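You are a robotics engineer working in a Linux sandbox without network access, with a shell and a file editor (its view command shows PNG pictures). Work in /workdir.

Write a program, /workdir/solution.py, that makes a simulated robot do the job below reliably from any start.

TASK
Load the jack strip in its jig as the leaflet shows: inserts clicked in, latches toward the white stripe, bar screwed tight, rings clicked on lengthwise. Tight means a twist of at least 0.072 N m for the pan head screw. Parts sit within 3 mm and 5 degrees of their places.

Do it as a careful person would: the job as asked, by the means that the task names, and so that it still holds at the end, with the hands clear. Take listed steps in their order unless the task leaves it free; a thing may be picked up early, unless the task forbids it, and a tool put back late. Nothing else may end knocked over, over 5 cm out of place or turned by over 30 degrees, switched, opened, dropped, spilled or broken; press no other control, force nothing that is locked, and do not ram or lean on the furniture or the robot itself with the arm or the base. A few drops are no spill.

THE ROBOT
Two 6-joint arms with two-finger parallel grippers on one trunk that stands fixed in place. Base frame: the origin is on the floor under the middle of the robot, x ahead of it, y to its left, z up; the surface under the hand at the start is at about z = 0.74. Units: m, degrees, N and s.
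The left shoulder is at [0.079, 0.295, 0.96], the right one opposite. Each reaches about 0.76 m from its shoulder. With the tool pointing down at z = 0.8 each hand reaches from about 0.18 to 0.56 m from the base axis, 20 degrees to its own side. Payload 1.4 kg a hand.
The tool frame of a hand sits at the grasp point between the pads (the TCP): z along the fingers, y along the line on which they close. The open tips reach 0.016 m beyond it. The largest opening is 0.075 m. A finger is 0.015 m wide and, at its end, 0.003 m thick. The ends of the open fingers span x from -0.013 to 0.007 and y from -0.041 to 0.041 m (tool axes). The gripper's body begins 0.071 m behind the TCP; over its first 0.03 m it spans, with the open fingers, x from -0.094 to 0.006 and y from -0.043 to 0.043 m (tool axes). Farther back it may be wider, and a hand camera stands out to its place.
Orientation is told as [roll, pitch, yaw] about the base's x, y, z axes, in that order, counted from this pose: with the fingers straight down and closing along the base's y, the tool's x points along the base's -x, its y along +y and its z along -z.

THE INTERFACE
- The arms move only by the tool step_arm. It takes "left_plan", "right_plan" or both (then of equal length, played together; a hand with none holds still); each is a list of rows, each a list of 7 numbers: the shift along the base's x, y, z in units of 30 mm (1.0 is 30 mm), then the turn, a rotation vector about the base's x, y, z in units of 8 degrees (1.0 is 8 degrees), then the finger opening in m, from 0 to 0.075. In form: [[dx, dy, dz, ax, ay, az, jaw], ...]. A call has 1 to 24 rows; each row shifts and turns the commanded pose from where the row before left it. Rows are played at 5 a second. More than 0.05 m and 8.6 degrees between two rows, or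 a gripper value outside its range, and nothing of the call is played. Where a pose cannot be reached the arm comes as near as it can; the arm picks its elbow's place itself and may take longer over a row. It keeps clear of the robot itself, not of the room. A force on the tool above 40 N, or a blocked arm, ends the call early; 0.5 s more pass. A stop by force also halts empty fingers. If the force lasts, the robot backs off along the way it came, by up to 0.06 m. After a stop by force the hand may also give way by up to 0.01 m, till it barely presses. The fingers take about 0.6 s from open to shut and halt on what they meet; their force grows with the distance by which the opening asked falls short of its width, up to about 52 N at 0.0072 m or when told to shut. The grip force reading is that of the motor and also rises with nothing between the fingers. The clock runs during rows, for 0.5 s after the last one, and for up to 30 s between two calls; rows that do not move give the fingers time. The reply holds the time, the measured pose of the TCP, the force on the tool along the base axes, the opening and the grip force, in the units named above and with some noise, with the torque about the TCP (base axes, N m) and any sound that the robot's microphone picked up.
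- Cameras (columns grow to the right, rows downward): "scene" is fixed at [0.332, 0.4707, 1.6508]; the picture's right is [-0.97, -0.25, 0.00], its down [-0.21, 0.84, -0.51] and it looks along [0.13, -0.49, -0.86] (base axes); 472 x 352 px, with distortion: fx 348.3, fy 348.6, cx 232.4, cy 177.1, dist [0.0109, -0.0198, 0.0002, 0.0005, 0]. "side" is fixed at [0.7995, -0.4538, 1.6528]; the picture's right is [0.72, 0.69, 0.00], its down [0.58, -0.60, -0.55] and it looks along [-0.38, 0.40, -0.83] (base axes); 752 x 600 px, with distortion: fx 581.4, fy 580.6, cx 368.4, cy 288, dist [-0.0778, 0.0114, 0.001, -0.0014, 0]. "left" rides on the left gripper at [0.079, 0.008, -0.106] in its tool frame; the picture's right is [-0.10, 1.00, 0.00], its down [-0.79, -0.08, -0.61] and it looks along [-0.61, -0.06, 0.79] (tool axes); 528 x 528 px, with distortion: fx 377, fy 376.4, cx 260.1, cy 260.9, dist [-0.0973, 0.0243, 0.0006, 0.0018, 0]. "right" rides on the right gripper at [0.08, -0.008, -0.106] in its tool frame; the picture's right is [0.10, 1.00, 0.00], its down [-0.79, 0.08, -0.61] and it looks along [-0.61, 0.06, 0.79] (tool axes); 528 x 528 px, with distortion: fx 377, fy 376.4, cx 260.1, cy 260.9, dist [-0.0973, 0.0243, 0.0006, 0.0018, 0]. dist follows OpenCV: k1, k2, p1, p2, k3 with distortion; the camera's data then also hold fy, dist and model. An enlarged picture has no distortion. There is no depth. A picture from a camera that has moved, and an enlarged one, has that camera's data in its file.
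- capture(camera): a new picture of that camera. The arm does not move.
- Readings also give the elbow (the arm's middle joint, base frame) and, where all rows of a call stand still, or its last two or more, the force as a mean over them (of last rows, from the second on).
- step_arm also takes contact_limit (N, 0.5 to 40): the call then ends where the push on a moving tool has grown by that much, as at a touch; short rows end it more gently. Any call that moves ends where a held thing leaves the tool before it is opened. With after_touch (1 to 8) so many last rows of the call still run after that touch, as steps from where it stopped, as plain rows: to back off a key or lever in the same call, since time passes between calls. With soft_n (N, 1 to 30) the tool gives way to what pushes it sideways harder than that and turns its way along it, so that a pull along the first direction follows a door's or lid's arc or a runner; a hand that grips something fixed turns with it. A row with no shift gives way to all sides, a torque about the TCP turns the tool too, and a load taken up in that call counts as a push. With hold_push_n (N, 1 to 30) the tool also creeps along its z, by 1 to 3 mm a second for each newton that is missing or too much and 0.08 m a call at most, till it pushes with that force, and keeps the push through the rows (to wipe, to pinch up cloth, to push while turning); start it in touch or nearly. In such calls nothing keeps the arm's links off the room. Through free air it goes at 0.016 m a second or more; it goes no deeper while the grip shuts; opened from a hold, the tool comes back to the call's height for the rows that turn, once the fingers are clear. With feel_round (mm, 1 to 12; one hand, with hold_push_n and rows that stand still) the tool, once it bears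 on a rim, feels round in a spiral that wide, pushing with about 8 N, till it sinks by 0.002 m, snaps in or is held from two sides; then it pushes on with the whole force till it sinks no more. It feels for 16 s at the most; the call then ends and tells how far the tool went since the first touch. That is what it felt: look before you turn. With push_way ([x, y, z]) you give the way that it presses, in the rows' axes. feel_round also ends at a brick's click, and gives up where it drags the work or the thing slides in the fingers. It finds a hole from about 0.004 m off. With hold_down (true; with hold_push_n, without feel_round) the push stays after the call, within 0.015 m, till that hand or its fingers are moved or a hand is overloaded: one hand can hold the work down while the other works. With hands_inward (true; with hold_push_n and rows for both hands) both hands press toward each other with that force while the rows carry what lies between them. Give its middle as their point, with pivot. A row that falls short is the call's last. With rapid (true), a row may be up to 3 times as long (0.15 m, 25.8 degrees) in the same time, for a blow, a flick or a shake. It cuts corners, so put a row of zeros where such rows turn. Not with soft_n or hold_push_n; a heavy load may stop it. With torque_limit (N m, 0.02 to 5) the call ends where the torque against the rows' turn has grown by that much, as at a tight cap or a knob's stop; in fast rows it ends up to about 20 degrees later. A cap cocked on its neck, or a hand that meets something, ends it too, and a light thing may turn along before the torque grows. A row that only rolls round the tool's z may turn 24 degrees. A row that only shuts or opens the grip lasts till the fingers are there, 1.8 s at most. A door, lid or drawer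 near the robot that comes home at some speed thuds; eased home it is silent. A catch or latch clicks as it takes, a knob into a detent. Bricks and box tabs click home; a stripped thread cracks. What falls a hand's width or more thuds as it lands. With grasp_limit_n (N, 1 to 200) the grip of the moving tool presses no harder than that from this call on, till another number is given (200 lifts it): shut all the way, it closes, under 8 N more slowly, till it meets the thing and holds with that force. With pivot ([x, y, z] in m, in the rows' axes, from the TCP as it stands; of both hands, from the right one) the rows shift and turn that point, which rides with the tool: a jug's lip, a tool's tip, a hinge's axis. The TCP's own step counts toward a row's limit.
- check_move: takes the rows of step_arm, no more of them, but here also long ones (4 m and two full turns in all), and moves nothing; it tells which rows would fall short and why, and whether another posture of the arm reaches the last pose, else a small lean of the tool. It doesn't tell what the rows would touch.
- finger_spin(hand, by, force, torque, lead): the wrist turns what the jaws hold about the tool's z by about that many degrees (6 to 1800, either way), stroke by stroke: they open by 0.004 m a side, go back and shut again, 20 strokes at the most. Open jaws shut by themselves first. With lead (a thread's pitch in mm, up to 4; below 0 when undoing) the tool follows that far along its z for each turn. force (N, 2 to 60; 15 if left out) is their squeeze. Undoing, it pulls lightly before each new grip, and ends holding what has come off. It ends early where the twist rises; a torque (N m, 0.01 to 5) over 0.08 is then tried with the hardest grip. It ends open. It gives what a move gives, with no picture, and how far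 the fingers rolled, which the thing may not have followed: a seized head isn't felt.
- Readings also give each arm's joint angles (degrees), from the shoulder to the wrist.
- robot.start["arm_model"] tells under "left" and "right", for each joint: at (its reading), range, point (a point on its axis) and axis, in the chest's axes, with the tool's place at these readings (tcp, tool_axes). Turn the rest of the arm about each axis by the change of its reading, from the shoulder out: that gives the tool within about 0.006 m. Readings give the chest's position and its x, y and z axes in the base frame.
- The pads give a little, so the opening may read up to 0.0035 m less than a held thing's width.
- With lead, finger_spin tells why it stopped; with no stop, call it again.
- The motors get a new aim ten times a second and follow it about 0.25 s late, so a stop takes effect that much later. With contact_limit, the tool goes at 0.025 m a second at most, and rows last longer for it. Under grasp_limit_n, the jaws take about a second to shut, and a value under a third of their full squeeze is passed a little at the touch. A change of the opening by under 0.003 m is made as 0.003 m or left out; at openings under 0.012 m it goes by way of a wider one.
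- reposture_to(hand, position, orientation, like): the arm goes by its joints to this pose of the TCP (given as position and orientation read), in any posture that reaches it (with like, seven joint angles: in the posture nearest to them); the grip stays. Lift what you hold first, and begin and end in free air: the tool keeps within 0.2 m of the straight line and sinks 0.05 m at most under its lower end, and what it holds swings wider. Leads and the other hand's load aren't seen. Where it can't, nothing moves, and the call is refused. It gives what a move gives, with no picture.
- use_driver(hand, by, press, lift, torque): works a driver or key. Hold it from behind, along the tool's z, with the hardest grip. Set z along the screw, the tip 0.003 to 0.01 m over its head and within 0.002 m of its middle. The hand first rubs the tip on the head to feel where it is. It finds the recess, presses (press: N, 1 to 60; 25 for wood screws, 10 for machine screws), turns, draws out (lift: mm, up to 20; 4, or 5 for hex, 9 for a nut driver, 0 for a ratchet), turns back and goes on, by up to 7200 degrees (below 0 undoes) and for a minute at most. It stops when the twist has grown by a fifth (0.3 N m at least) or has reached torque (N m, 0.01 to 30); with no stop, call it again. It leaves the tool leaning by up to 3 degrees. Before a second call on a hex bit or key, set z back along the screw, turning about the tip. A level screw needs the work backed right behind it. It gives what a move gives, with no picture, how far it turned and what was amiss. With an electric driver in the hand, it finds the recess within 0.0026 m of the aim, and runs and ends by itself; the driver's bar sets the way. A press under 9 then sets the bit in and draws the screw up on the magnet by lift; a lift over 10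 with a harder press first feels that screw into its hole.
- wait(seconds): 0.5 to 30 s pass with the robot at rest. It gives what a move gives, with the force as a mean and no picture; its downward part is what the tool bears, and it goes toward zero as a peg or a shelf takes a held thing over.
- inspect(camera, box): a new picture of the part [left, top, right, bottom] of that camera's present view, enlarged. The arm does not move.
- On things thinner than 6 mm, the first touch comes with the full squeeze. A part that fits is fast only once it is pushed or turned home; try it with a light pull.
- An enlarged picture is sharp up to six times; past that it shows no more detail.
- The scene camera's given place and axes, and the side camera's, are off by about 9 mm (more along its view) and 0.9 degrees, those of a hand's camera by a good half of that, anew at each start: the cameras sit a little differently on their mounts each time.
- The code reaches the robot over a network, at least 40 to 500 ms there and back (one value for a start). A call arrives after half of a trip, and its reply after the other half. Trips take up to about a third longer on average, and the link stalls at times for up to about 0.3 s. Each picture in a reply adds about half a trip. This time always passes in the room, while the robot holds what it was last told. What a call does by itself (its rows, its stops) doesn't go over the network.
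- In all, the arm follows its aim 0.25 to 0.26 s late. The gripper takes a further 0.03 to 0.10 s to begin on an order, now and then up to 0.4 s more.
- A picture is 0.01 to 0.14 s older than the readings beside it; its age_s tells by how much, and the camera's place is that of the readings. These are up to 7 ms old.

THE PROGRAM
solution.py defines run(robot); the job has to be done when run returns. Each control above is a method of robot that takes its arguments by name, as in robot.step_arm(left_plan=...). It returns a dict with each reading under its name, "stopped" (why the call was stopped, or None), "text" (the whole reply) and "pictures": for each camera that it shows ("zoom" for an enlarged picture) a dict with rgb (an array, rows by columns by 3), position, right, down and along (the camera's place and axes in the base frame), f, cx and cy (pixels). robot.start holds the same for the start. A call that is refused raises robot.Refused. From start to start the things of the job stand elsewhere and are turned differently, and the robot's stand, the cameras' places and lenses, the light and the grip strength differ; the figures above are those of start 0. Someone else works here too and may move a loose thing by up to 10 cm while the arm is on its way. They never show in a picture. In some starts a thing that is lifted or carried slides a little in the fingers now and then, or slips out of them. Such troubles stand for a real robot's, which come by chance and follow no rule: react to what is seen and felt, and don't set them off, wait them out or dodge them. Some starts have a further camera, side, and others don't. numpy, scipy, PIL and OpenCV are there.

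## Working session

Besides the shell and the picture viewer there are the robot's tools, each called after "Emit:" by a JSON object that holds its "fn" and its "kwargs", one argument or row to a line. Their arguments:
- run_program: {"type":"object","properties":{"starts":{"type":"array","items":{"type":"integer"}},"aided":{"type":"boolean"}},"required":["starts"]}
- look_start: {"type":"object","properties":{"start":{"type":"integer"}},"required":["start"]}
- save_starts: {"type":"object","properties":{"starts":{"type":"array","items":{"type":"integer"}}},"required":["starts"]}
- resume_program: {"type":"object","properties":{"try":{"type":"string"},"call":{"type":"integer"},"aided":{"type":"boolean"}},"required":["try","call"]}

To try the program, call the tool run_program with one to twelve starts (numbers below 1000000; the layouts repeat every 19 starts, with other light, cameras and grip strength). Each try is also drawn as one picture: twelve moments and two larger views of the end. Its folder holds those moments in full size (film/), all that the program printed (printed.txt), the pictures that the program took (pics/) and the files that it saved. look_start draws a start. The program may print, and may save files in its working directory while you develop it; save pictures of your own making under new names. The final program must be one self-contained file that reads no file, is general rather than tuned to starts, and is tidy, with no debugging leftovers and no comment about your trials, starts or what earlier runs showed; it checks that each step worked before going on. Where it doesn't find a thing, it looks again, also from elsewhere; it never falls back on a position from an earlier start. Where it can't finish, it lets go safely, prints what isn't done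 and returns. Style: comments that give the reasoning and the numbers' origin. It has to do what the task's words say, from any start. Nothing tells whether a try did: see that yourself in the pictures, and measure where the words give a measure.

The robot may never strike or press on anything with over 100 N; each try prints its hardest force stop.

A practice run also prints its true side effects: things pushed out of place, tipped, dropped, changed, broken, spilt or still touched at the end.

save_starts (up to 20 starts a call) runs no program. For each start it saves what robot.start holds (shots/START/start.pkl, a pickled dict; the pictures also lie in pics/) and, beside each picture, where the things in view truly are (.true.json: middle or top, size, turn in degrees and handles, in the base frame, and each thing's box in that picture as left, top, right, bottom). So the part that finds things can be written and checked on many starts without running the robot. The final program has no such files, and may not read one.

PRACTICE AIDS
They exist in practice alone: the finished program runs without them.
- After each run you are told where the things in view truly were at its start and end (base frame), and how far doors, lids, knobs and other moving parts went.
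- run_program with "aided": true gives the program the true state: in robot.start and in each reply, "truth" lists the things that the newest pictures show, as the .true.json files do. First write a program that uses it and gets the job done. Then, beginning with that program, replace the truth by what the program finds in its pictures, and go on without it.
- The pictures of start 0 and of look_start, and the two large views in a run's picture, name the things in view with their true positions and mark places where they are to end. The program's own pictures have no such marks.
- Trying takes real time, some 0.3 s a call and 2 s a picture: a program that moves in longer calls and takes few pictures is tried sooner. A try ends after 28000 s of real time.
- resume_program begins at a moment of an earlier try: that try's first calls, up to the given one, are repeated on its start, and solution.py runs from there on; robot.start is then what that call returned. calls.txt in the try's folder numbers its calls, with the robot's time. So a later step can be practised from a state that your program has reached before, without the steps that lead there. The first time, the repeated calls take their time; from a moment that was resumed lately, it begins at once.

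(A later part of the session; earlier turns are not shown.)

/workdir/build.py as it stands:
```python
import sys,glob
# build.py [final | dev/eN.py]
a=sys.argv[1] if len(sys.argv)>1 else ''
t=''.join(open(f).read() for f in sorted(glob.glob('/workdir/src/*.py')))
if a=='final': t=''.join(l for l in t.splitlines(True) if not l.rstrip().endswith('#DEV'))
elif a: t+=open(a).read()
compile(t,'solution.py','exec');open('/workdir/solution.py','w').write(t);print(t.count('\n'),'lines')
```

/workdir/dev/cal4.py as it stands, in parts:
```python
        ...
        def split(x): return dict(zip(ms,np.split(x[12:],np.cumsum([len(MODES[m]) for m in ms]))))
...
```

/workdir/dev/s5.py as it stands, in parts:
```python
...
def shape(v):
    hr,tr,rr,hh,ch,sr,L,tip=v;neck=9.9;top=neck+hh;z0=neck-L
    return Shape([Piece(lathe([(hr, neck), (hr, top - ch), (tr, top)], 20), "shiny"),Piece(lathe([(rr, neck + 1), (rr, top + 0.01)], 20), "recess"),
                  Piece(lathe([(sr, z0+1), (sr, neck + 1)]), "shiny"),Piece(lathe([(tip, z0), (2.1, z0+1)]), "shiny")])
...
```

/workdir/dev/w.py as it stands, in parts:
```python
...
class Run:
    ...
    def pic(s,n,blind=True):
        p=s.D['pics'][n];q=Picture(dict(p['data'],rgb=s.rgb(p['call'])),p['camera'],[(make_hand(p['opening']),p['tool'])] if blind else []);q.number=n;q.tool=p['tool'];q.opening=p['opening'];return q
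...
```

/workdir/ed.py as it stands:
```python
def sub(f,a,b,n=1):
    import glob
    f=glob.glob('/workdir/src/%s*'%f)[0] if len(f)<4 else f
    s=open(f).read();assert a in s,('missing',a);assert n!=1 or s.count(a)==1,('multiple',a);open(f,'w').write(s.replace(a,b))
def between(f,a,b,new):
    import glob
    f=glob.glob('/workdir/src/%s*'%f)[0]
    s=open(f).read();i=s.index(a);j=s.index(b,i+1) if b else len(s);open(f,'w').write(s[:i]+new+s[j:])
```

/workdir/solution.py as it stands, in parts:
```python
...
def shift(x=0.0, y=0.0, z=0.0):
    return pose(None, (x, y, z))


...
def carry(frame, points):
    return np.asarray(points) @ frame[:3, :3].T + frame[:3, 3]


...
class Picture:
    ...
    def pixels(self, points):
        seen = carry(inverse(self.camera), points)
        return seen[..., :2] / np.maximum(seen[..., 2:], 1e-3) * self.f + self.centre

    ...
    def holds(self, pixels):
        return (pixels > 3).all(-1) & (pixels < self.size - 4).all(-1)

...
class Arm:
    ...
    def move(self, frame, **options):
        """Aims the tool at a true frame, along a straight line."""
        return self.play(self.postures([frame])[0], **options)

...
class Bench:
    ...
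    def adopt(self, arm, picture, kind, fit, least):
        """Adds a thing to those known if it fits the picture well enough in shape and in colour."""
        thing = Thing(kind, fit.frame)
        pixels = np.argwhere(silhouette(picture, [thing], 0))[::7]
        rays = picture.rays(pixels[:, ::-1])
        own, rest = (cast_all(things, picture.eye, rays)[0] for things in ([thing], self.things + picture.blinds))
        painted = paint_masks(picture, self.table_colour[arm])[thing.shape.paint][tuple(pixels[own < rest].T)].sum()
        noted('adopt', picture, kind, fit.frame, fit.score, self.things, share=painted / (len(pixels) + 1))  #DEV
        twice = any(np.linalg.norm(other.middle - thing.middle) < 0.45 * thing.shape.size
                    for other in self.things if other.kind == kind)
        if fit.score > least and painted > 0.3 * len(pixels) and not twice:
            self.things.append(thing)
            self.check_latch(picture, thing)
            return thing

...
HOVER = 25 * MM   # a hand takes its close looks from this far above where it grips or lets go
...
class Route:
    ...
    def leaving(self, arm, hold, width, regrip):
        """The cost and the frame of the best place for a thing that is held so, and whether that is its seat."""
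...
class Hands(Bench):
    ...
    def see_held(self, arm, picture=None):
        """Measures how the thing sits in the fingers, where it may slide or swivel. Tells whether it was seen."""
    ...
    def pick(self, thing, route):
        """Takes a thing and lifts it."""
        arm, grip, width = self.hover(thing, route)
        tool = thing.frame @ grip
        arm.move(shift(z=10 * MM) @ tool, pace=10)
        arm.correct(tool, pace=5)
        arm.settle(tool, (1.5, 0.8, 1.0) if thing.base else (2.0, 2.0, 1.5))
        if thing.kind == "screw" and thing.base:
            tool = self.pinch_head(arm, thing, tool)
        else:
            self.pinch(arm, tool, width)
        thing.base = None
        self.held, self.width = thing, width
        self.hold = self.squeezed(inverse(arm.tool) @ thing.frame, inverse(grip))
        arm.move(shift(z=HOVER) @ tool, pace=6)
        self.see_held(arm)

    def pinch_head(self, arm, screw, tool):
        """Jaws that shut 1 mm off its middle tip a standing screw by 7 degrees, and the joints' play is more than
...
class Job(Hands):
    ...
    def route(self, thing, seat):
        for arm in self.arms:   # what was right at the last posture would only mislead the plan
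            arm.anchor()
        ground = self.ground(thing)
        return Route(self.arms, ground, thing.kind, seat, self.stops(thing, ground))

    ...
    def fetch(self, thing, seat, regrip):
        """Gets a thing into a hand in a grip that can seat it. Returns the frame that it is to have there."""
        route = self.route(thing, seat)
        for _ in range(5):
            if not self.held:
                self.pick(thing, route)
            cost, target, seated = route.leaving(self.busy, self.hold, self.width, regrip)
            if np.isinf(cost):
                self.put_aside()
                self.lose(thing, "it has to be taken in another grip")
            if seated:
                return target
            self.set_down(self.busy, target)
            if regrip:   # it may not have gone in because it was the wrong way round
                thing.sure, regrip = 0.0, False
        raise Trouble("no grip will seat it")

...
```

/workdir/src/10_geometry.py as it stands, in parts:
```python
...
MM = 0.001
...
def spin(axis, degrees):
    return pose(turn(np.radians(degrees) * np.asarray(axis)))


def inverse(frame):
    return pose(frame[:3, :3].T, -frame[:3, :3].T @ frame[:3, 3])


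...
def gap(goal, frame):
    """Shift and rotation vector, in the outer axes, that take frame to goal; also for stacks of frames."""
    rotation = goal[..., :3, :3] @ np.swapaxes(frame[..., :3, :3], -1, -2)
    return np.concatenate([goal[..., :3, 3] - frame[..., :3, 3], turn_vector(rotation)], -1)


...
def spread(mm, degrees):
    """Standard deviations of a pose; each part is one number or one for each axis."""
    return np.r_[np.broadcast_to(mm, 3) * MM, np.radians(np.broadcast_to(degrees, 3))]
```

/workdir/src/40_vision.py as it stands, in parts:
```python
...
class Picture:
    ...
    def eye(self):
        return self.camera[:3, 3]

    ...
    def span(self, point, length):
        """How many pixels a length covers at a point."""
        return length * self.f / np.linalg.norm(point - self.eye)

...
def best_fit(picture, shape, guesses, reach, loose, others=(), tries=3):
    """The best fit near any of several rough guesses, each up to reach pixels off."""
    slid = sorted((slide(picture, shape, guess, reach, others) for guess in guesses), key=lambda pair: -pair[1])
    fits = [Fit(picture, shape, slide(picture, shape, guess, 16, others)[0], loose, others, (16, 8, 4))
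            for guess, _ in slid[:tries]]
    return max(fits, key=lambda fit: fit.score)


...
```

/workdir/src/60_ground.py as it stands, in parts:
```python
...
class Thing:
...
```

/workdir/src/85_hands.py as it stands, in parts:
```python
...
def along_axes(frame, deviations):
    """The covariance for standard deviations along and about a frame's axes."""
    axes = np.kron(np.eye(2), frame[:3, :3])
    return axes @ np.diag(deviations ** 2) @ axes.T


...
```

```bash
cd /workdir/dev && grep -n "def best_fit" -A22 ../src/40_vision.py; cat > tw.py <<'EOF'
from w import *
import multiprocessing as mp
def one(a):
    n,i=a;R=Run(n);f=R.fits[i];pic=R.pic(f['pic']);th=Thing('white',f['frame']);others=[Thing(k,fr) for k,fr in f['others']]
    guess=f['frame']
    guesses=[guess@spin(Z,yaw) for yaw in (-40,-30,-20,-10,10,20,30,40)]
    fit=best_fit(pic,th.shape,guesses,pic.span(guess[:3,3],4*MM),along_axes(guess,spread(2,(2,2,6))),others)
    return n,f['pic'],round(f['score'],2),round(fit.score,2),(gap(inverse(guess)@fit.frame,np.eye(4))*U).round(1)
jobs=[]
for d in sorted(glob.glob('/workdir/runs/034_start*')):
    n=d.split('/')[-1];R=Run(n)
    jobs+=[(n,i) for i,f in enumerate(R.fits) if f['tag']=='held' and f['kind']=='white' and f['score']<0.45]
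with mp.Pool(4) as p:
    for r in p.imap(one,jobs): print(*r)
EOF
time python3 tw.py
```

```text
185:def best_fit(picture, shape, guesses, reach, loose, others=(), tries=3):
186-    """The best fit near any of several rough guesses, each up to reach pixels off."""
187-    slid = sorted((slide(picture, shape, guess, reach, others) for guess in guesses), key=lambda pair: -pair[1])
188-    fits = [Fit(picture, shape, slide(picture, shape, guess, 16, others)[0], loose, others, (16, 8, 4))
189-            for guess, _ in slid[:tries]]
190-    return max(fits, key=lambda fit: fit.score)
191-
192-
193-def common_fit(pictures, shape, guesses, reach, others):
194-    """The mean score and the frame of the best fit to several pictures at once, for a thing that stands out too
195-    little in any one of them. The guesses may be reach (x, y, z) millimetres off."""
196-    moves, slid, fits = np.array(list(itertools.product(*(range(-mm, mm + 1) for mm in reach)))) * MM, [], []
197-    for guess in guesses:
198-        middle, scores = carry(guess, shape.middle), np.ones(len(moves))
199-        for picture in pictures:
200-            outline = Outline(picture, shape, guess, spacing=8.0)
201-            if outline.border.any():
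202-                pixels = picture.pixels(middle + moves) - picture.pixels(middle)
203-                scores *= outline.matches(picture, pixels, picture.span(middle, MM / 2))
204-        slid.append((scores.max(), shift(*moves[scores.argmax()]) @ guess))
205-    for _, frame in sorted(slid, key=lambda pair: -pair[0])[:16]:
206-        scores = []
207-        for mm, picture in itertools.product((1, 0.6, 0.3), pictures):
034_start84 225 0.38 0.38 [-0. -0. -0.  0.  0.  0.]
034_start85 224 0.42 0.42 [ 0.  -0.  -0.   0.  -0.   0.1]
034_start87 273 0.31 0.31 [-0.  -0.  -0.   0.   0.1 -0.2]
034_start90 255 0.23 0.26 [ 0.3  1.8  1.2  0.6 -0.7 19.8]
034_start90 257 0.21 0.33 [ 1.5  2.6 -1.9 -0.8 -1.9 30.7]
034_start90 259 0.22 0.32 [ 1.5  2.2 -3.   0.4  0.1 29.2]
034_start90 261 0.23 0.32 [ 1.5  2.1 -2.9  0.5 -0.1 29.4]
034_start90 263 0.27 0.55 [ 0.6  1.6 -0.7  1.7 -3.8 29.5]
034_start90 265 0.23 0.59 [ 1.   4.3  1.6  3.2 -2.5 30.4]
034_start90 267 0.27 0.57 [ 0.8  3.3  1.9  0.5 -1.3 29.9]
034_start90 284 0.15 0.22 [ -1.4   0.5   0.7  -1.2   1.8 -28.2]
034_start90 287 0.18 0.18 [-0.5 -3.5  4.   0.2  0.6 36.1]
034_start90 289 0.2 0.2 [ 0.4  0.3 -0.5 -0.2 -0.4 10.2]
034_start90 291 0.22 0.28 [ -0.7  -2.9   2.1   0.5   0.9 -21. ]
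034_start90 293 0.22 0.23 [-0.4  0.2  1.1  0.1  0.8  7.8]
034_start90 295 0.23 0.26 [ -1.   -1.4   1.7   0.4   1.7 -29.5]
034_start90 297 0.29 0.26 [ 0.6  0.4  0.7 -0.4 -0.9  4.8]
034_start90 314 0.17 0.18 [ -1.8   0.2   0.7   1.7   1.3 -18.2]
034_start90 317 0.16 0.21 [-0.5  0.4  0.2  0.5  0.5 -8.6]
034_start90 319 0.16 0.2 [ -1.6  -0.2   0.5   0.2  -0.4 -16.9]
034_start90 321 0.15 0.23 [  0.7   2.2  -1.7  -0.1   0.5 -17.7]
034_start90 323 0.25 0.28 [ -1.8   3.1  -3.4  -0.8   0.6 -17.1]
034_start90 325 0.21 0.22 [ -0.5  -3.    3.7   1.   -0.8 -21.7]
034_start90 342 0.23 0.24 [-0.4  0.2  0.1  0.3  0.6 -5.3]
034_start90 352 0.42 0.42 [-0.  -0.  -0.1  0.   0.   0.1]
034_start91 214 0.41 0.41 [-0.  -0.1 -0.1  0.   0.  -0. ]
034_start93 207 0.4 0.39 [ 0.  -0.  -0.   0.  -0.   0.1]
034_start94 221 0.42 0.42 [-0.   0.   0.  -0.   0.  -0.1]
real	0m8.930s
user	0m12.905s
sys	0m0.618s
```

```bash
cd /workdir && cat > p_.py <<'EOF'
from ed import *
sub('70', """        if fit.score > least and painted > 0.3 * len(pixels) and not twice:
""", """        # Any corner at a picture's edge would match the little that shows of a shape there.
        shown = picture.holds(picture.pixels(carry(fit.frame, thing.shape.points))).mean()
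        if fit.score > least and painted > 0.3 * len(pixels) and shown > 0.4 and not twice:
""")
sub('85', '''        """Takes a thing and lifts it."""
''', '''        """Takes a thing and lifts it. Tells whether it can be trusted to sit in the fingers as measured."""
''')
sub('85', """        arm.move(shift(z=HOVER) @ tool, pace=6)
        self.see_held(arm)
""", """        arm.move(shift(z=HOVER) @ tool, pace=6)
        # Jaws that stay too wide have caught another part of it, such as a coupler's nut, and may have twisted it.
        return self.see_held(arm) or arm.opening < width
""")
sub('90', """            if not self.held:
                self.pick(thing, route)
            cost, target, seated = route.leaving(self.busy, self.hold, self.width, regrip)
            if np.isinf(cost):
""", """            sound = self.held or self.pick(thing, route)
            cost, target, seated = route.leaving(self.busy, self.hold, self.width, regrip)
            if np.isinf(cost) or not sound:
""")
EOF
python3 p_.py && rm p_.py && grep -n "class Thing" -A22 src/*.py | head -40; python3 build.py final && python3 -c "import ast;ast.parse(open('solution.py').read())" && wc -l solution.py && grep -nE "DEV|log\(|noted\(|trace\(|pickle|open\(" solution.py; awk 'length>120' solution.py | wc -l; python3 -m pyflakes solution.py 2>&1 | head; diff old/final_030.py solution.py | grep -c '^[<>]'; sed -n 1,30p solution.py; tail -22 solution.py
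```

```text
src/60_ground.py:5:class Thing:
src/60_ground.py-6-    def __init__(self, kind, frame):
src/60_ground.py-7-        self.kind, self.shape, self.frame = kind, SHAPES[kind], frame
src/60_ground.py-8-        self.base = None      # the strip or holder that it sits in
src/60_ground.py-9-        self.sure = 0.0       # evidence that an insert's latch is on the side that its frame says
src/60_ground.py-10-        self.askew = False    # it leans on something
src/60_ground.py-11-        self.done = False
src/60_ground.py-12-
src/60_ground.py-13-    def __iter__(self):
src/60_ground.py-14-        return iter((self.shape, self.frame))
src/60_ground.py-15-
src/60_ground.py-16-    @property
src/60_ground.py-17-    def middle(self):
src/60_ground.py-18-        return carry(self.frame, self.shape.middle)
src/60_ground.py-19-
src/60_ground.py-20-
src/60_ground.py-21-class Ground:
src/60_ground.py-22-    """The height of what stands on the bench, in cells of a millimetre."""
src/60_ground.py-23-
src/60_ground.py-24-    CORNER, CELLS = np.array([-0.35, -0.6]), (650, 1200)
src/60_ground.py-25-
src/60_ground.py-26-    def __init__(self, things, clutter=None):
src/60_ground.py-27-        self.heights = np.full(self.CELLS, TABLE, np.float32)
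2250 lines
2250 solution.py
417:    r, g, b = np.moveaxis(np.log(np.asarray(rgb, np.float32) + 20), -1, 0)   # 20 tames dark grain
0
python3.13: No module named pyflakes
68
"""Loads the jack strip as its leaflet shows: ten inserts, the bar, two screws, two rings.

The holes forgive about a millimetre, while the arms' readings are off by several. So everything is
measured by the hand cameras, by fitting the edges of each part's shape to enlarged pictures:

1. Each arm is calibrated on its own fingers and on the strip.
2. Both cameras sweep the bench for the parts and for what is in the way.
3. For each part a hand and a grip are chosen; a part that lies badly is set down and gripped anew.
4. The part is lined up over its place in pictures that show both, lowered, and pushed till it clicks.
   The screws are turned by the fingers till they resist and their heads no longer follow.

Each step is checked by sight, sound or grip, and is tried again if it did not work.
"""

import contextlib
import copy
import itertools

import cv2
import numpy as np
from scipy.optimize import least_squares
from scipy.spatial import ConvexHull
from scipy.spatial.transform import Rotation

# ---------------------------------------------------------------------------
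# Poses (4 x 4 matrices, metres)
# ---------------------------------------------------------------------------

MM = 0.001
X, Y, Z = np.eye(3)


def over(post, yaw, tips):
    """The frame of an upright hand whose pads end at a height over a post."""
    return shift(z=tips + PAD * MM) @ post @ facing(yaw, 0)


def run(robot):
    job = Job(robot)
    undone = [step.name for step in leaflet()] + ["the last check that the strip lies in its jig"]
    try:
        job.calibrate()
        job.survey()
        for step in leaflet():
            job.install(step)
            undone.pop(0)
        job.reseat_strip()
        undone.pop(0)
    except Exception as trouble:   # whatever it was, the hands have to let go and get clear
        print(trouble)
    job.stand_down()
    print("Not done: " + ", ".join(undone) if undone else "All done.")
```

```bash
cd /workdir && cp solution.py old/final_035.py && cp -r src old/src11 && df -h /workdir | tail -1
```

```text
/dev/vda        252G  5.8G   76G   8% /
```

Emit:
{"fn": "run_program", "kwargs": {
  "starts": [95,96,97,98,99,100,101,102,103,104,105,106]
}}

```text
start 95: the program ran to its end; ended at 2569 s after 1466 calls; force stops 0; side effects: none; picture: runs/035_start95/film.png
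truly, at the start (base frame, m): cable support bar middle [0.46, 0.203, 0.746], turned 1.0 degrees; blue data jack middle [0.405, 0.258, 0.755], turned -94.0 degrees; yellow phone jack middle [0.41, -0.199, 0.755], turned -84.0 degrees; white coax coupler middle [0.541, 0.343, 0.757], turned -69.0 degrees; blue data jack middle [0.368, -0.307, 0.755], turned 1.0 degrees; green fiber coupler middle [0.481, -0.373, 0.756], turned -111.0 degrees; red alarm jack middle [0.443, 0.278, 0.755], turned 86.0 degrees; blue data jack middle [0.375, 0.334, 0.755], turned -137.0 degrees; white coax coupler middle [0.664, -0.112, 0.757], turned -57.0 degrees; yellow phone jack middle [0.436, -0.318, 0.755], turned 7.0 degrees; green fiber coupler middle [0.555, -0.288, 0.756], turned -84.0 degrees; pan head screw middle [0.6, 0.36, 0.757], turned -90.0 degrees; orange cable ring middle [0.6, -0.245, 0.762], turned 0.0 degrees; orange cable ring middle [0.6, -0.295, 0.762], turned 0.0 degrees
truly, at the end (base frame, m): cable support bar middle [0.504, -0.001, 0.809], turned -90.0 degrees; blue data jack middle [0.505, 0.029, 0.776], turned -91.0 degrees; yellow phone jack middle [0.505, 0.068, 0.776], turned -90.0 degrees; white coax coupler middle [0.505, 0.048, 0.778], turned -90.0 degrees; blue data jack middle [0.505, -0.03, 0.775], turned -89.0 degrees; green fiber coupler middle [0.505, -0.088, 0.777], turned -90.0 degrees; red alarm jack middle [0.505, -0.01, 0.776], turned -89.0 degrees; blue data jack middle [0.505, 0.087, 0.776], turned -90.0 degrees; white coax coupler middle [0.505, -0.049, 0.778], turned -90.0 degrees; yellow phone jack middle [0.505, -0.069, 0.776], turned -90.0 degrees; green fiber coupler middle [0.505, 0.009, 0.777], turned -90.0 degrees; pan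 head screw middle [0.505, 0.112, 0.804], turned -156.0 degrees; orange cable ring middle [0.504, 0.049, 0.825], turned 90.0 degrees; pan head screw middle [0.505, -0.112, 0.804], turned -158.0 degrees; orange cable ring middle [0.504, -0.051, 0.825], turned 90.0 degrees
All done.

start 96: the program ran to its end; ended at 5456 s after 2639 calls; force stops 1, the hardest at 42 N; side effects: none; picture: runs/035_start96/film.png
truly, at the start (base frame, m): cable support bar middle [0.518, 0.201, 0.746], turned 3.0 degrees; blue data jack middle [0.475, 0.277, 0.755], turned -111.0 degrees; yellow phone jack middle [0.374, -0.161, 0.755], turned -98.0 degrees; white coax coupler middle [0.403, 0.245, 0.757], turned -115.0 degrees; blue data jack middle [0.411, -0.19, 0.755], turned 4.0 degrees; green fiber coupler middle [0.415, -0.238, 0.756], turned -100.0 degrees; red alarm jack middle [0.516, 0.27, 0.755], turned 59.0 degrees; blue data jack middle [0.517, 0.343, 0.755], turned -114.0 degrees; white coax coupler middle [0.419, -0.14, 0.757], turned -69.0 degrees; yellow phone jack middle [0.511, -0.232, 0.755], turned 4.0 degrees; green fiber coupler middle [0.627, -0.174, 0.756], turned -97.0 degrees; pan head screw middle [0.6, 0.36, 0.757], turned -90.0 degrees; orange cable ring middle [0.6, -0.245, 0.762], turned 0.0 degrees; orange cable ring middle [0.6, -0.295, 0.762], turned 0.0 degrees; cross screwdriver middle [0.527, -0.436, 0.755], turned 23.0 degrees
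truly, at the end (base frame, m): cable support bar middle [0.505, 0.001, 0.801], turned -90.0 degrees; blue data jack middle [0.505, 0.029, 0.775], turned -91.0 degrees; yellow phone jack middle [0.505, 0.068, 0.776], turned -90.0 degrees; white coax coupler middle [0.505, 0.049, 0.778], turned -91.0 degrees; blue data jack middle [0.504, -0.029, 0.776], turned -90.0 degrees; green fiber coupler middle [0.504, -0.088, 0.777], turned -90.0 degrees; red alarm jack middle [0.505, -0.01, 0.776], turned -91.0 degrees; blue data jack middle [0.505, 0.088, 0.776], turned -92.0 degrees; white coax coupler middle [0.504, -0.049, 0.778], turned -90.0 degrees; yellow phone jack middle [0.504, -0.068, 0.776], turned -90.0 degrees; green fiber coupler middle [0.505, 0.01, 0.777], turned -90.0 degrees; pan head screw middle [0.505, 0.112, 0.804], turned 174.0 degrees; orange cable ring middle [0.505, 0.051, 0.816], turned 90.0 degrees; orange cable ring middle [0.505, -0.049, 0.816], turned 90.0 degrees; cross screwdriver middle [0.527, -0.436, 0.755], turned 23.0 degrees
the white insert in port 3: it landed on something
the bar: the left arm was stopped on its way
the bar: it is no longer where it was seen
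the bar: it is no longer where it was seen
the bar: it is no longer where it was seen
the right ring: it is not where it was let go
the right ring: something is in the fingers' way
the right ring: it is no longer where it was seen
the right ring: something is in the fingers' way
the right ring: something is in the fingers' way
the right ring: it is not where it was let go
no ring part is to be seen where a hand can take it
gave up on the right ring
Not done: the right ring, the last check that the strip lies in its jig

start 97: the program ran to its end; ended at 2629 s after 1450 calls; force stops 0; side effects: none; picture: runs/035_start97/film.png
truly, at the start (base frame, m): cable support bar middle [0.519, 0.194, 0.746], turned 16.0 degrees; blue data jack middle [0.452, 0.285, 0.755], turned -56.0 degrees; yellow phone jack middle [0.437, -0.252, 0.755], turned -42.0 degrees; white coax coupler middle [0.536, 0.346, 0.757], turned -77.0 degrees; blue data jack middle [0.495, -0.26, 0.755], turned 11.0 degrees; green fiber coupler middle [0.341, -0.252, 0.756], turned -112.0 degrees; red alarm jack middle [0.507, 0.266, 0.755], turned 71.0 degrees; blue data jack middle [0.49, 0.345, 0.755], turned -136.0 degrees; white coax coupler middle [0.609, -0.145, 0.757], turned -90.0 degrees; yellow phone jack middle [0.466, -0.348, 0.755], turned -8.0 degrees; green fiber coupler middle [0.548, -0.2, 0.756], turned -106.0 degrees; pan head screw middle [0.6, 0.36, 0.757], turned -90.0 degrees; orange cable ring middle [0.6, -0.245, 0.762], turned 0.0 degrees; pan head screw middle [0.6, 0.31, 0.757], turned -90.0 degrees; orange cable ring middle [0.6, -0.295, 0.762], turned 0.0 degrees; jack strip middle [0.505, 0.0, 0.784], turned -90.0 degrees
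truly, at the end (base frame, m): cable support bar middle [0.505, 0.0, 0.809], turned -90.0 degrees; blue data jack middle [0.505, 0.03, 0.776], turned -88.0 degrees; yellow phone jack middle [0.505, 0.069, 0.776], turned -90.0 degrees; white coax coupler middle [0.505, 0.049, 0.778], turned -90.0 degrees; blue data jack middle [0.505, -0.029, 0.776], turned -89.0 degrees; green fiber coupler middle [0.505, -0.087, 0.777], turned -90.0 degrees; red alarm jack middle [0.505, -0.009, 0.777], turned -89.0 degrees; blue data jack middle [0.505, 0.088, 0.776], turned -90.0 degrees; white coax coupler middle [0.505, -0.048, 0.778], turned -90.0 degrees; yellow phone jack middle [0.505, -0.068, 0.776], turned -91.0 degrees; green fiber coupler middle [0.505, 0.01, 0.777], turned -90.0 degrees; pan head screw middle [0.505, 0.112, 0.804], turned -87.0 degrees; orange cable ring middle [0.505, 0.05, 0.825], turned 91.0 degrees; pan head screw middle [0.505, -0.112, 0.804], turned -147.0 degrees; orange cable ring middle [0.505, -0.05, 0.825], turned 91.0 degrees; cross screwdriver middle [0.584, -0.434, 0.755], turned -21.0 degrees
the yellow insert in port 9: it is no longer where it was seen
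All done.

start 98: the program ran to its end; ended at 2662 s after 1532 calls; force stops 0; side effects: none; picture: runs/035_start98/film.png
truly, at the start (base frame, m): cable support bar middle [0.507, 0.218, 0.746], turned 3.0 degrees; blue data jack middle [0.438, 0.285, 0.755], turned -79.0 degrees; yellow phone jack middle [0.558, -0.176, 0.755], turned -104.0 degrees; white coax coupler middle [0.526, 0.316, 0.757], turned -123.0 degrees; blue data jack middle [0.379, -0.221, 0.755], turned 11.0 degrees; green fiber coupler middle [0.466, -0.348, 0.756], turned -121.0 degrees; red alarm jack middle [0.522, 0.264, 0.755], turned 85.0 degrees; blue data jack middle [0.342, 0.293, 0.755], turned -118.0 degrees; white coax coupler middle [0.645, -0.209, 0.757], turned -77.0 degrees; yellow phone jack middle [0.422, -0.323, 0.755], turned -31.0 degrees; green fiber coupler middle [0.399, -0.275, 0.756], turned -74.0 degrees; pan head screw middle [0.6, 0.36, 0.757], turned -90.0 degrees; orange cable ring middle [0.6, -0.245, 0.762], turned 0.0 degrees; pan head screw middle [0.6, 0.31, 0.757], turned -90.0 degrees; orange cable ring middle [0.6, -0.295, 0.762], turned 0.0 degrees; cross screwdriver middle [0.471, -0.41, 0.755], turned 6.0 degrees
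truly, at the end (base frame, m): cable support bar middle [0.505, 0.0, 0.81], turned -90.0 degrees; blue data jack middle [0.505, 0.03, 0.776], turned -90.0 degrees; yellow phone jack middle [0.505, 0.069, 0.776], turned -90.0 degrees; white coax coupler middle [0.505, 0.049, 0.778], turned -90.0 degrees; blue data jack middle [0.505, -0.029, 0.776], turned -90.0 degrees; green fiber coupler middle [0.505, -0.087, 0.777], turned -90.0 degrees; red alarm jack middle [0.505, -0.009, 0.776], turned -90.0 degrees; blue data jack middle [0.505, 0.088, 0.776], turned -90.0 degrees; white coax coupler middle [0.505, -0.048, 0.778], turned -90.0 degrees; yellow phone jack middle [0.505, -0.068, 0.776], turned -90.0 degrees; green fiber coupler middle [0.505, 0.01, 0.777], turned -90.0 degrees; pan head screw middle [0.505, 0.112, 0.804], turned 98.0 degrees; orange cable ring middle [0.505, 0.05, 0.825], turned 90.0 degrees; pan head screw middle [0.505, -0.112, 0.804], turned -148.0 degrees; orange cable ring middle [0.505, -0.05, 0.825], turned 90.0 degrees; cross screwdriver middle [0.471, -0.41, 0.755], turned 6.0 degrees
All done.

start 99: the program ran to its end; ended at 2929 s after 1539 calls; force stops 0; side effects: none; picture: runs/035_start99/film.png
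truly, at the start (base frame, m): cable support bar middle [0.532, 0.198, 0.746], turned -19.0 degrees; blue data jack middle [0.355, 0.176, 0.755], turned -103.0 degrees; yellow phone jack middle [0.403, -0.26, 0.755], turned -73.0 degrees; white coax coupler middle [0.544, 0.359, 0.757], turned -76.0 degrees; blue data jack middle [0.491, -0.306, 0.755], turned 6.0 degrees; green fiber coupler middle [0.409, -0.314, 0.756], turned -119.0 degrees; red alarm jack middle [0.48, 0.283, 0.755], turned 72.0 degrees; blue data jack middle [0.428, 0.32, 0.755], turned -111.0 degrees; white coax coupler middle [0.628, -0.153, 0.757], turned -80.0 degrees; yellow phone jack middle [0.543, -0.343, 0.755], turned -12.0 degrees; green fiber coupler middle [0.552, -0.301, 0.756], turned -61.0 degrees; pan head screw middle [0.6, 0.36, 0.757], turned -90.0 degrees; orange cable ring middle [0.6, -0.245, 0.762], turned 0.0 degrees; pan head screw middle [0.6, 0.31, 0.757], turned -90.0 degrees; orange cable ring middle [0.6, -0.295, 0.762], turned 0.0 degrees; cross screwdriver middle [0.557, -0.428, 0.755], turned -12.0 degrees
truly, at the end (base frame, m): cable support bar middle [0.505, 0.0, 0.81], turned -90.0 degrees; blue data jack middle [0.505, 0.03, 0.777], turned -91.0 degrees; yellow phone jack middle [0.505, 0.069, 0.776], turned -90.0 degrees; white coax coupler middle [0.505, 0.049, 0.778], turned -90.0 degrees; blue data jack middle [0.505, -0.029, 0.776], turned -90.0 degrees; green fiber coupler middle [0.505, -0.087, 0.777], turned -90.0 degrees; red alarm jack middle [0.505, -0.009, 0.776], turned -89.0 degrees; blue data jack middle [0.505, 0.088, 0.776], turned -90.0 degrees; white coax coupler middle [0.505, -0.048, 0.778], turned -90.0 degrees; yellow phone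 jack middle [0.505, -0.068, 0.776], turned -90.0 degrees; green fiber coupler middle [0.505, 0.01, 0.777], turned -90.0 degrees; pan head screw middle [0.505, 0.112, 0.804], turned -156.0 degrees; orange cable ring middle [0.506, 0.05, 0.825], turned 90.0 degrees; pan head screw middle [0.505, -0.112, 0.804], turned 177.0 degrees; orange cable ring middle [0.505, -0.05, 0.825], turned 90.0 degrees; cross screwdriver middle [0.557, -0.428, 0.755], turned -12.0 degrees
All done.

start 100: the program ran to its end; ended at 3053 s after 1461 calls; force stops 0; side effects: none; picture: runs/035_start100/film.png
truly, at the start (base frame, m): cable support bar middle [0.525, 0.188, 0.746], turned -14.0 degrees; blue data jack middle [0.35, 0.286, 0.755], turned -58.0 degrees; yellow phone jack middle [0.432, -0.268, 0.755], turned -81.0 degrees; white coax coupler middle [0.413, 0.362, 0.757], turned -84.0 degrees; blue data jack middle [0.486, -0.22, 0.755], turned -2.0 degrees; green fiber coupler middle [0.421, -0.369, 0.756], turned -69.0 degrees; red alarm jack middle [0.47, 0.257, 0.755], turned 89.0 degrees; blue data jack middle [0.447, 0.314, 0.755], turned -128.0 degrees; white coax coupler middle [0.641, -0.145, 0.757], turned -105.0 degrees; yellow phone jack middle [0.471, -0.324, 0.755], turned 5.0 degrees; green fiber coupler middle [0.541, -0.304, 0.756], turned -78.0 degrees; pan head screw middle [0.6, 0.36, 0.757], turned -90.0 degrees; orange cable ring middle [0.6, -0.245, 0.762], turned 0.0 degrees; orange cable ring middle [0.6, -0.295, 0.762], turned 0.0 degrees; cross screwdriver middle [0.513, -0.453, 0.755], turned -5.0 degrees
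truly, at the end (base frame, m): cable support bar middle [0.505, 0.0, 0.809], turned -90.0 degrees; blue data jack middle [0.505, 0.029, 0.776], turned -89.0 degrees; yellow phone jack middle [0.505, 0.068, 0.776], turned -91.0 degrees; white coax coupler middle [0.505, 0.049, 0.778], turned -90.0 degrees; blue data jack middle [0.505, -0.029, 0.776], turned -90.0 degrees; green fiber coupler middle [0.505, -0.088, 0.777], turned -90.0 degrees; red alarm jack middle [0.505, -0.01, 0.776], turned -90.0 degrees; blue data jack middle [0.505, 0.088, 0.776], turned -90.0 degrees; white coax coupler middle [0.505, -0.049, 0.778], turned -90.0 degrees; yellow phone jack middle [0.505, -0.068, 0.776], turned -89.0 degrees; green fiber coupler middle [0.505, 0.01, 0.777], turned -90.0 degrees; pan head screw middle [0.505, 0.112, 0.804], turned -130.0 degrees; orange cable ring middle [0.505, 0.05, 0.825], turned 89.0 degrees; pan head screw middle [0.505, -0.112, 0.804], turned -177.0 degrees; orange cable ring middle [0.505, -0.05, 0.825], turned 90.0 degrees; cross screwdriver middle [0.513, -0.453, 0.755], turned -5.0 degrees
All done.

start 101: the program ran to its end; ended at 3152 s after 1452 calls; force stops 0; side effects: none; picture: runs/035_start101/film.png
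truly, at the start (base frame, m): cable support bar middle [0.559, 0.192, 0.746], turned -20.0 degrees; blue data jack middle [0.55, 0.316, 0.755], turned -82.0 degrees; yellow phone jack middle [0.584, -0.161, 0.755], turned -83.0 degrees; white coax coupler middle [0.399, 0.301, 0.757], turned -111.0 degrees; blue data jack middle [0.395, -0.273, 0.755], turned 11.0 degrees; green fiber coupler middle [0.425, -0.336, 0.756], turned -117.0 degrees; red alarm jack middle [0.45, 0.278, 0.755], turned 63.0 degrees; blue data jack middle [0.501, 0.316, 0.755], turned -121.0 degrees; white coax coupler middle [0.663, -0.201, 0.757], turned -53.0 degrees; yellow phone jack middle [0.482, -0.323, 0.755], turned -1.0 degrees; green fiber coupler middle [0.519, -0.217, 0.756], turned -127.0 degrees; pan head screw middle [0.6, 0.36, 0.757], turned -90.0 degrees; orange cable ring middle [0.6, -0.245, 0.762], turned 0.0 degrees; pan head screw middle [0.6, 0.31, 0.757], turned -90.0 degrees; orange cable ring middle [0.6, -0.295, 0.762], turned 0.0 degrees; cross screwdriver middle [0.489, -0.413, 0.755], turned -15.0 degrees
truly, at the end (base frame, m): cable support bar middle [0.505, 0.0, 0.809], turned -90.0 degrees; blue data jack middle [0.505, 0.088, 0.776], turned -90.0 degrees; yellow phone jack middle [0.505, 0.068, 0.776], turned -91.0 degrees; white coax coupler middle [0.505, 0.049, 0.778], turned -90.0 degrees; blue data jack middle [0.505, -0.029, 0.776], turned -90.0 degrees; green fiber coupler middle [0.505, -0.088, 0.777], turned -90.0 degrees; red alarm jack middle [0.505, -0.01, 0.776], turned -90.0 degrees; blue data jack middle [0.505, 0.029, 0.776], turned -90.0 degrees; white coax coupler middle [0.505, -0.049, 0.778], turned -90.0 degrees; yellow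 phone jack middle [0.505, -0.068, 0.776], turned -90.0 degrees; green fiber coupler middle [0.505, 0.01, 0.777], turned -90.0 degrees; pan head screw middle [0.505, 0.112, 0.804], turned -141.0 degrees; orange cable ring middle [0.505, 0.05, 0.825], turned 90.0 degrees; pan head screw middle [0.505, -0.112, 0.804], turned 170.0 degrees; orange cable ring middle [0.505, -0.05, 0.825], turned 90.0 degrees; cross screwdriver middle [0.489, -0.413, 0.755], turned -15.0 degrees
All done.

start 102: the program ran to its end; ended at 2602 s after 1572 calls; force stops 0; side effects: none; picture: runs/035_start102/film.png
truly, at the start (base frame, m): cable support bar middle [0.518, 0.228, 0.746], turned -6.0 degrees; blue data jack middle [0.404, 0.278, 0.755], turned -77.0 degrees; yellow phone jack middle [0.424, -0.221, 0.755], turned -89.0 degrees; white coax coupler middle [0.468, 0.374, 0.757], turned -93.0 degrees; blue data jack middle [0.343, -0.273, 0.755], turned 4.0 degrees; green fiber coupler middle [0.412, -0.359, 0.756], turned -107.0 degrees; red alarm jack middle [0.535, 0.284, 0.755], turned 110.0 degrees; blue data jack middle [0.415, 0.354, 0.755], turned -76.0 degrees; white coax coupler middle [0.536, -0.221, 0.757], turned -56.0 degrees; yellow phone jack middle [0.492, -0.253, 0.755], turned 20.0 degrees; green fiber coupler middle [0.657, -0.201, 0.756], turned -102.0 degrees; pan head screw middle [0.6, 0.36, 0.757], turned -90.0 degrees; orange cable ring middle [0.6, -0.245, 0.762], turned 0.0 degrees; pan head screw middle [0.6, 0.31, 0.757], turned -90.0 degrees; orange cable ring middle [0.6, -0.295, 0.762], turned 0.0 degrees; jack strip middle [0.505, 0.0, 0.784], turned -90.0 degrees
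truly, at the end (base frame, m): cable support bar middle [0.505, -0.001, 0.809], turned -90.0 degrees; blue data jack middle [0.505, 0.029, 0.775], turned -90.0 degrees; yellow phone jack middle [0.505, 0.068, 0.776], turned -90.0 degrees; white coax coupler middle [0.505, 0.048, 0.778], turned -90.0 degrees; blue data jack middle [0.505, -0.03, 0.775], turned -90.0 degrees; green fiber coupler middle [0.505, -0.088, 0.777], turned -90.0 degrees; red alarm jack middle [0.505, -0.01, 0.776], turned -90.0 degrees; blue data jack middle [0.505, 0.087, 0.775], turned -90.0 degrees; white coax coupler middle [0.505, -0.049, 0.778], turned -90.0 degrees; yellow phone jack middle [0.505, -0.069, 0.776], turned -90.0 degrees; green fiber coupler middle [0.505, 0.009, 0.777], turned -90.0 degrees; pan head screw middle [0.505, 0.112, 0.804], turned -20.0 degrees; orange cable ring middle [0.505, 0.049, 0.825], turned 90.0 degrees; pan head screw middle [0.505, -0.112, 0.804], turned -176.0 degrees; orange cable ring middle [0.505, -0.051, 0.825], turned 90.0 degrees
All done.

start 103: the program ran to its end; ended at 2935 s after 1491 calls; force stops 0; side effects: none; picture: runs/035_start103/film.png
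truly, at the start (base frame, m): cable support bar middle [0.528, 0.209, 0.746], turned -7.0 degrees; blue data jack middle [0.366, 0.177, 0.755], turned -77.0 degrees; yellow phone jack middle [0.597, -0.125, 0.755], turned -57.0 degrees; white coax coupler middle [0.533, 0.35, 0.757], turned -103.0 degrees; blue data jack middle [0.355, -0.296, 0.755], turned 16.0 degrees; green fiber coupler middle [0.441, -0.35, 0.756], turned -95.0 degrees; red alarm jack middle [0.548, 0.313, 0.755], turned 88.0 degrees; blue data jack middle [0.358, 0.279, 0.755], turned -91.0 degrees; white coax coupler middle [0.41, -0.109, 0.757], turned -56.0 degrees; yellow phone jack middle [0.509, -0.242, 0.755], turned 4.0 degrees; green fiber coupler middle [0.548, -0.247, 0.756], turned -76.0 degrees; pan head screw middle [0.6, 0.36, 0.757], turned -90.0 degrees; orange cable ring middle [0.6, -0.245, 0.762], turned 0.0 degrees; orange cable ring middle [0.6, -0.295, 0.762], turned 0.0 degrees; cross screwdriver middle [0.675, -0.417, 0.755], turned 8.0 degrees
truly, at the end (base frame, m): cable support bar middle [0.505, 0.0, 0.81], turned -90.0 degrees; blue data jack middle [0.505, 0.03, 0.776], turned -90.0 degrees; yellow phone jack middle [0.506, 0.069, 0.776], turned -90.0 degrees; white coax coupler middle [0.505, 0.049, 0.778], turned -90.0 degrees; blue data jack middle [0.505, -0.029, 0.776], turned -89.0 degrees; green fiber coupler middle [0.505, -0.087, 0.777], turned -90.0 degrees; red alarm jack middle [0.505, -0.009, 0.776], turned -90.0 degrees; blue data jack middle [0.506, 0.088, 0.776], turned -90.0 degrees; white coax coupler middle [0.505, -0.048, 0.778], turned -90.0 degrees; yellow phone jack middle [0.505, -0.068, 0.776], turned -90.0 degrees; green fiber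 coupler middle [0.505, 0.01, 0.777], turned -90.0 degrees; pan head screw middle [0.506, 0.112, 0.804], turned 95.0 degrees; orange cable ring middle [0.506, 0.05, 0.825], turned 90.0 degrees; pan head screw middle [0.505, -0.112, 0.804], turned -81.0 degrees; orange cable ring middle [0.505, -0.05, 0.825], turned 90.0 degrees
the yellow insert in port 2: it is no longer where it was seen
All done.

start 104: the program ran to its end; ended at 2638 s after 1464 calls; force stops 0; side effects: none; picture: runs/035_start104/film.png
truly, at the start (base frame, m): cable support bar middle [0.502, 0.221, 0.746], turned 6.0 degrees; blue data jack middle [0.4, 0.289, 0.755], turned -95.0 degrees; yellow phone jack middle [0.429, -0.263, 0.755], turned -85.0 degrees; white coax coupler middle [0.537, 0.318, 0.757], turned -55.0 degrees; blue data jack middle [0.344, -0.236, 0.755], turned -22.0 degrees; green fiber coupler middle [0.395, -0.321, 0.756], turned -105.0 degrees; red alarm jack middle [0.417, 0.164, 0.755], turned 72.0 degrees; blue data jack middle [0.459, 0.339, 0.755], turned -148.0 degrees; white coax coupler middle [0.526, -0.221, 0.757], turned -113.0 degrees; yellow phone jack middle [0.497, -0.367, 0.755], turned 26.0 degrees; green fiber coupler middle [0.458, -0.185, 0.756], turned -100.0 degrees; pan head screw middle [0.6, 0.36, 0.757], turned -90.0 degrees; orange cable ring middle [0.6, -0.245, 0.762], turned 0.0 degrees; orange cable ring middle [0.6, -0.295, 0.762], turned 0.0 degrees; jack strip middle [0.505, 0.0, 0.784], turned -90.0 degrees; cross screwdriver middle [0.639, -0.414, 0.755], turned -3.0 degrees
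truly, at the end (base frame, m): cable support bar middle [0.505, -0.001, 0.81], turned -90.0 degrees; blue data jack middle [0.505, 0.029, 0.776], turned -92.0 degrees; yellow phone jack middle [0.505, 0.068, 0.776], turned -90.0 degrees; white coax coupler middle [0.505, 0.048, 0.778], turned -90.0 degrees; blue data jack middle [0.505, -0.03, 0.776], turned -90.0 degrees; green fiber coupler middle [0.505, -0.088, 0.777], turned -90.0 degrees; red alarm jack middle [0.505, -0.01, 0.777], turned -90.0 degrees; blue data jack middle [0.505, 0.087, 0.777], turned -90.0 degrees; white coax coupler middle [0.505, -0.049, 0.778], turned -90.0 degrees; yellow phone jack middle [0.505, -0.069, 0.776], turned -90.0 degrees; green fiber coupler middle [0.505, 0.009, 0.777], turned -90.0 degrees; pan head screw middle [0.506, 0.112, 0.804], turned -162.0 degrees; orange cable ring middle [0.505, 0.049, 0.825], turned 90.0 degrees; pan head screw middle [0.505, -0.112, 0.804], turned -162.0 degrees; orange cable ring middle [0.505, -0.051, 0.825], turned 90.0 degrees
All done.

start 105: the program ran to its end; ended at 2580 s after 1466 calls; force stops 0; side effects: none; picture: runs/035_start105/film.png
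truly, at the start (base frame, m): cable support bar middle [0.564, 0.213, 0.746], turned 2.0 degrees; blue data jack middle [0.481, 0.255, 0.755], turned -120.0 degrees; yellow phone jack middle [0.373, -0.193, 0.755], turned -69.0 degrees; white coax coupler middle [0.425, 0.336, 0.757], turned -53.0 degrees; blue data jack middle [0.478, -0.209, 0.755], turned 37.0 degrees; green fiber coupler middle [0.347, -0.276, 0.756], turned -101.0 degrees; red alarm jack middle [0.547, 0.302, 0.755], turned 85.0 degrees; blue data jack middle [0.49, 0.299, 0.755], turned -143.0 degrees; white coax coupler middle [0.42, -0.147, 0.757], turned -73.0 degrees; yellow phone jack middle [0.54, -0.346, 0.755], turned 9.0 degrees; green fiber coupler middle [0.412, -0.313, 0.756], turned -58.0 degrees; pan head screw middle [0.6, 0.36, 0.757], turned -90.0 degrees; orange cable ring middle [0.6, -0.245, 0.762], turned 0.0 degrees; pan head screw middle [0.6, 0.31, 0.757], turned -90.0 degrees; orange cable ring middle [0.6, -0.295, 0.762], turned 0.0 degrees
truly, at the end (base frame, m): cable support bar middle [0.505, 0.0, 0.81], turned -90.0 degrees; blue data jack middle [0.505, 0.029, 0.776], turned -90.0 degrees; yellow phone jack middle [0.505, 0.068, 0.776], turned -90.0 degrees; white coax coupler middle [0.505, 0.049, 0.778], turned -90.0 degrees; blue data jack middle [0.505, -0.029, 0.776], turned -90.0 degrees; green fiber coupler middle [0.505, 0.01, 0.777], turned -90.0 degrees; red alarm jack middle [0.505, -0.01, 0.776], turned -90.0 degrees; blue data jack middle [0.505, 0.088, 0.776], turned -90.0 degrees; white coax coupler middle [0.505, -0.049, 0.778], turned -90.0 degrees; yellow phone jack middle [0.505, -0.068, 0.776], turned -90.0 degrees; green fiber coupler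 middle [0.505, -0.088, 0.777], turned -90.0 degrees; pan head screw middle [0.505, 0.112, 0.804], turned -145.0 degrees; orange cable ring middle [0.505, 0.05, 0.825], turned 90.0 degrees; pan head screw middle [0.505, -0.112, 0.804], turned -129.0 degrees; orange cable ring middle [0.505, -0.05, 0.825], turned 90.0 degrees
All done.

start 106: the program ran to its end; ended at 2930 s after 1546 calls; force stops 0; side effects: none; picture: runs/035_start106/film.png
truly, at the start (base frame, m): cable support bar middle [0.525, 0.185, 0.746], turned -15.0 degrees; blue data jack middle [0.473, 0.253, 0.755], turned -116.0 degrees; yellow phone jack middle [0.382, -0.21, 0.755], turned -31.0 degrees; white coax coupler middle [0.423, 0.305, 0.757], turned -87.0 degrees; blue data jack middle [0.484, -0.214, 0.755], turned -24.0 degrees; green fiber coupler middle [0.465, -0.345, 0.756], turned -76.0 degrees; red alarm jack middle [0.528, 0.261, 0.755], turned 121.0 degrees; blue data jack middle [0.489, 0.312, 0.755], turned -128.0 degrees; white coax coupler middle [0.417, -0.264, 0.757], turned -117.0 degrees; yellow phone jack middle [0.465, -0.264, 0.755], turned 15.0 degrees; green fiber coupler middle [0.529, -0.22, 0.756], turned -121.0 degrees; pan head screw middle [0.6, 0.36, 0.757], turned -90.0 degrees; orange cable ring middle [0.6, -0.245, 0.762], turned 0.0 degrees; orange cable ring middle [0.6, -0.295, 0.762], turned 0.0 degrees; cross screwdriver middle [0.553, -0.429, 0.755], turned 13.0 degrees
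truly, at the end (base frame, m): cable support bar middle [0.505, 0.0, 0.809], turned -90.0 degrees; blue data jack middle [0.505, 0.03, 0.776], turned -90.0 degrees; yellow phone jack middle [0.505, 0.069, 0.776], turned -90.0 degrees; white coax coupler middle [0.505, 0.049, 0.778], turned -90.0 degrees; blue data jack middle [0.505, -0.029, 0.776], turned -90.0 degrees; green fiber coupler middle [0.505, -0.087, 0.777], turned -90.0 degrees; red alarm jack middle [0.505, -0.009, 0.776], turned -91.0 degrees; blue data jack middle [0.505, 0.088, 0.776], turned -90.0 degrees; white coax coupler middle [0.505, -0.048, 0.778], turned -90.0 degrees; yellow phone jack middle [0.505, -0.068, 0.776], turned -91.0 degrees; green fiber coupler middle [0.505, 0.01, 0.777], turned -90.0 degrees; pan head screw middle [0.505, 0.112, 0.804], turned -139.0 degrees; orange cable ring middle [0.505, 0.05, 0.825], turned 90.0 degrees; pan head screw middle [0.505, -0.112, 0.804], turned -95.0 degrees; orange cable ring middle [0.505, -0.05, 0.825], turned 90.0 degrees; cross screwdriver middle [0.553, -0.429, 0.755], turned 13.0 degrees
the bar: it is no longer where it was seen
All done.
```

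```bash
cd /workdir && cmp solution.py old/final_035.py && ls runs/035_start96 runs/035_start96/film && head -c 1500 runs/035_start96/calls.txt; grep -n -i "stop" runs/035_start96/calls.txt | head -20; ls runs/035_start96/pics | wc -l; cat runs/035_start96/printed.txt
```

```text
runs/035_start96:
calls.txt
film
film.png
pics
printed.txt
solution.py

runs/035_start96/film:
00_0s.png
01_83s.png
02_249s.png
03_491s.png
04_935s.png
05_1292s.png
06_1960s.png
07_2672s.png
08_3288s.png
09_3850s.png
10_4764s.png
11_5456s.png
1 3.5 s step_arm
2 6.7 s step_arm
3 10.1 s step_arm
4 10.2 s inspect
5 16.0 s step_arm
6 18.1 s step_arm
7 18.2 s inspect
8 18.4 s inspect
9 25.3 s step_arm
10 27.1 s step_arm
11 27.2 s inspect
12 32.3 s step_arm
13 32.4 s inspect
14 38.2 s step_arm
15 38.3 s inspect
16 43.6 s step_arm
17 43.7 s inspect
18 49.8 s step_arm
19 52.1 s step_arm
20 55.5 s step_arm
21 55.6 s inspect
22 61.4 s step_arm
23 63.5 s step_arm
24 63.6 s inspect
25 63.8 s inspect
26 70.6 s step_arm
27 72.2 s step_arm
28 72.3 s inspect
29 77.5 s step_arm
30 77.6 s inspect
31 83.5 s step_arm
32 83.6 s inspect
33 88.2 s step_arm
34 88.3 s inspect
35 94.4 s step_arm
36 95.4 s step_arm
37 95.5 s inspect
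38 95.6 s inspect
39 96.6 s inspect
40 97.3 s inspect
41 98.2 s inspect
42 99.3 s inspect
43 100.0 s inspect
44 103.5 s step_arm
45 103.5 s inspect
46 103.8 s inspect
47 104.5 s inspect
48 105.1 s inspect
49 105.7 s inspect
50 109.3 s step_arm
51 109.4 s inspect
52 109.8 s inspect
53 115.0 s step_arm
54 115.1 s inspect
55 120.3 s step_arm
56 120.4 s inspect
57 120.8 s inspect
58 126.9 s step_arm
59 130.3 s step_arm
60 130.3 s inspect
61 136.1 s step_arm
62 137.7 s step_arm
63 142.1 s step_arm
64 142.2 s inspect
65 142.4 s inspect
66 143.3 s inspect
67 144.5 s inspect
68 144.9 s inspect
69 148.4 s step_arm
70 148.5 s inspect
71 148.6 s inspect
72 152.8 s step_arm
73 152.8 s inspect
74 153.2 s inspect
75 158.7 s step_arm
76 158.8 s inspect
77 164.2 s step_arm
78 164.2 s inspect
79 170.0 s step_arm
80 173.8 s step_1586
the white insert in port 3: it landed on something
the bar: the left arm was stopped on its way
the bar: it is no longer where it was seen
the bar: it is no longer where it was seen
the bar: it is no longer where it was seen
the right ring: it is not where it was let go
the right ring: something is in the fingers' way
the right ring: it is no longer where it was seen
the right ring: something is in the fingers' way
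the right ring: something is in the fingers' way
the right ring: it is not where it was let go
no ring part is to be seen where a hand can take it
gave up on the right ring
Not done: the right ring, the last check that the strip lies in its jig
```

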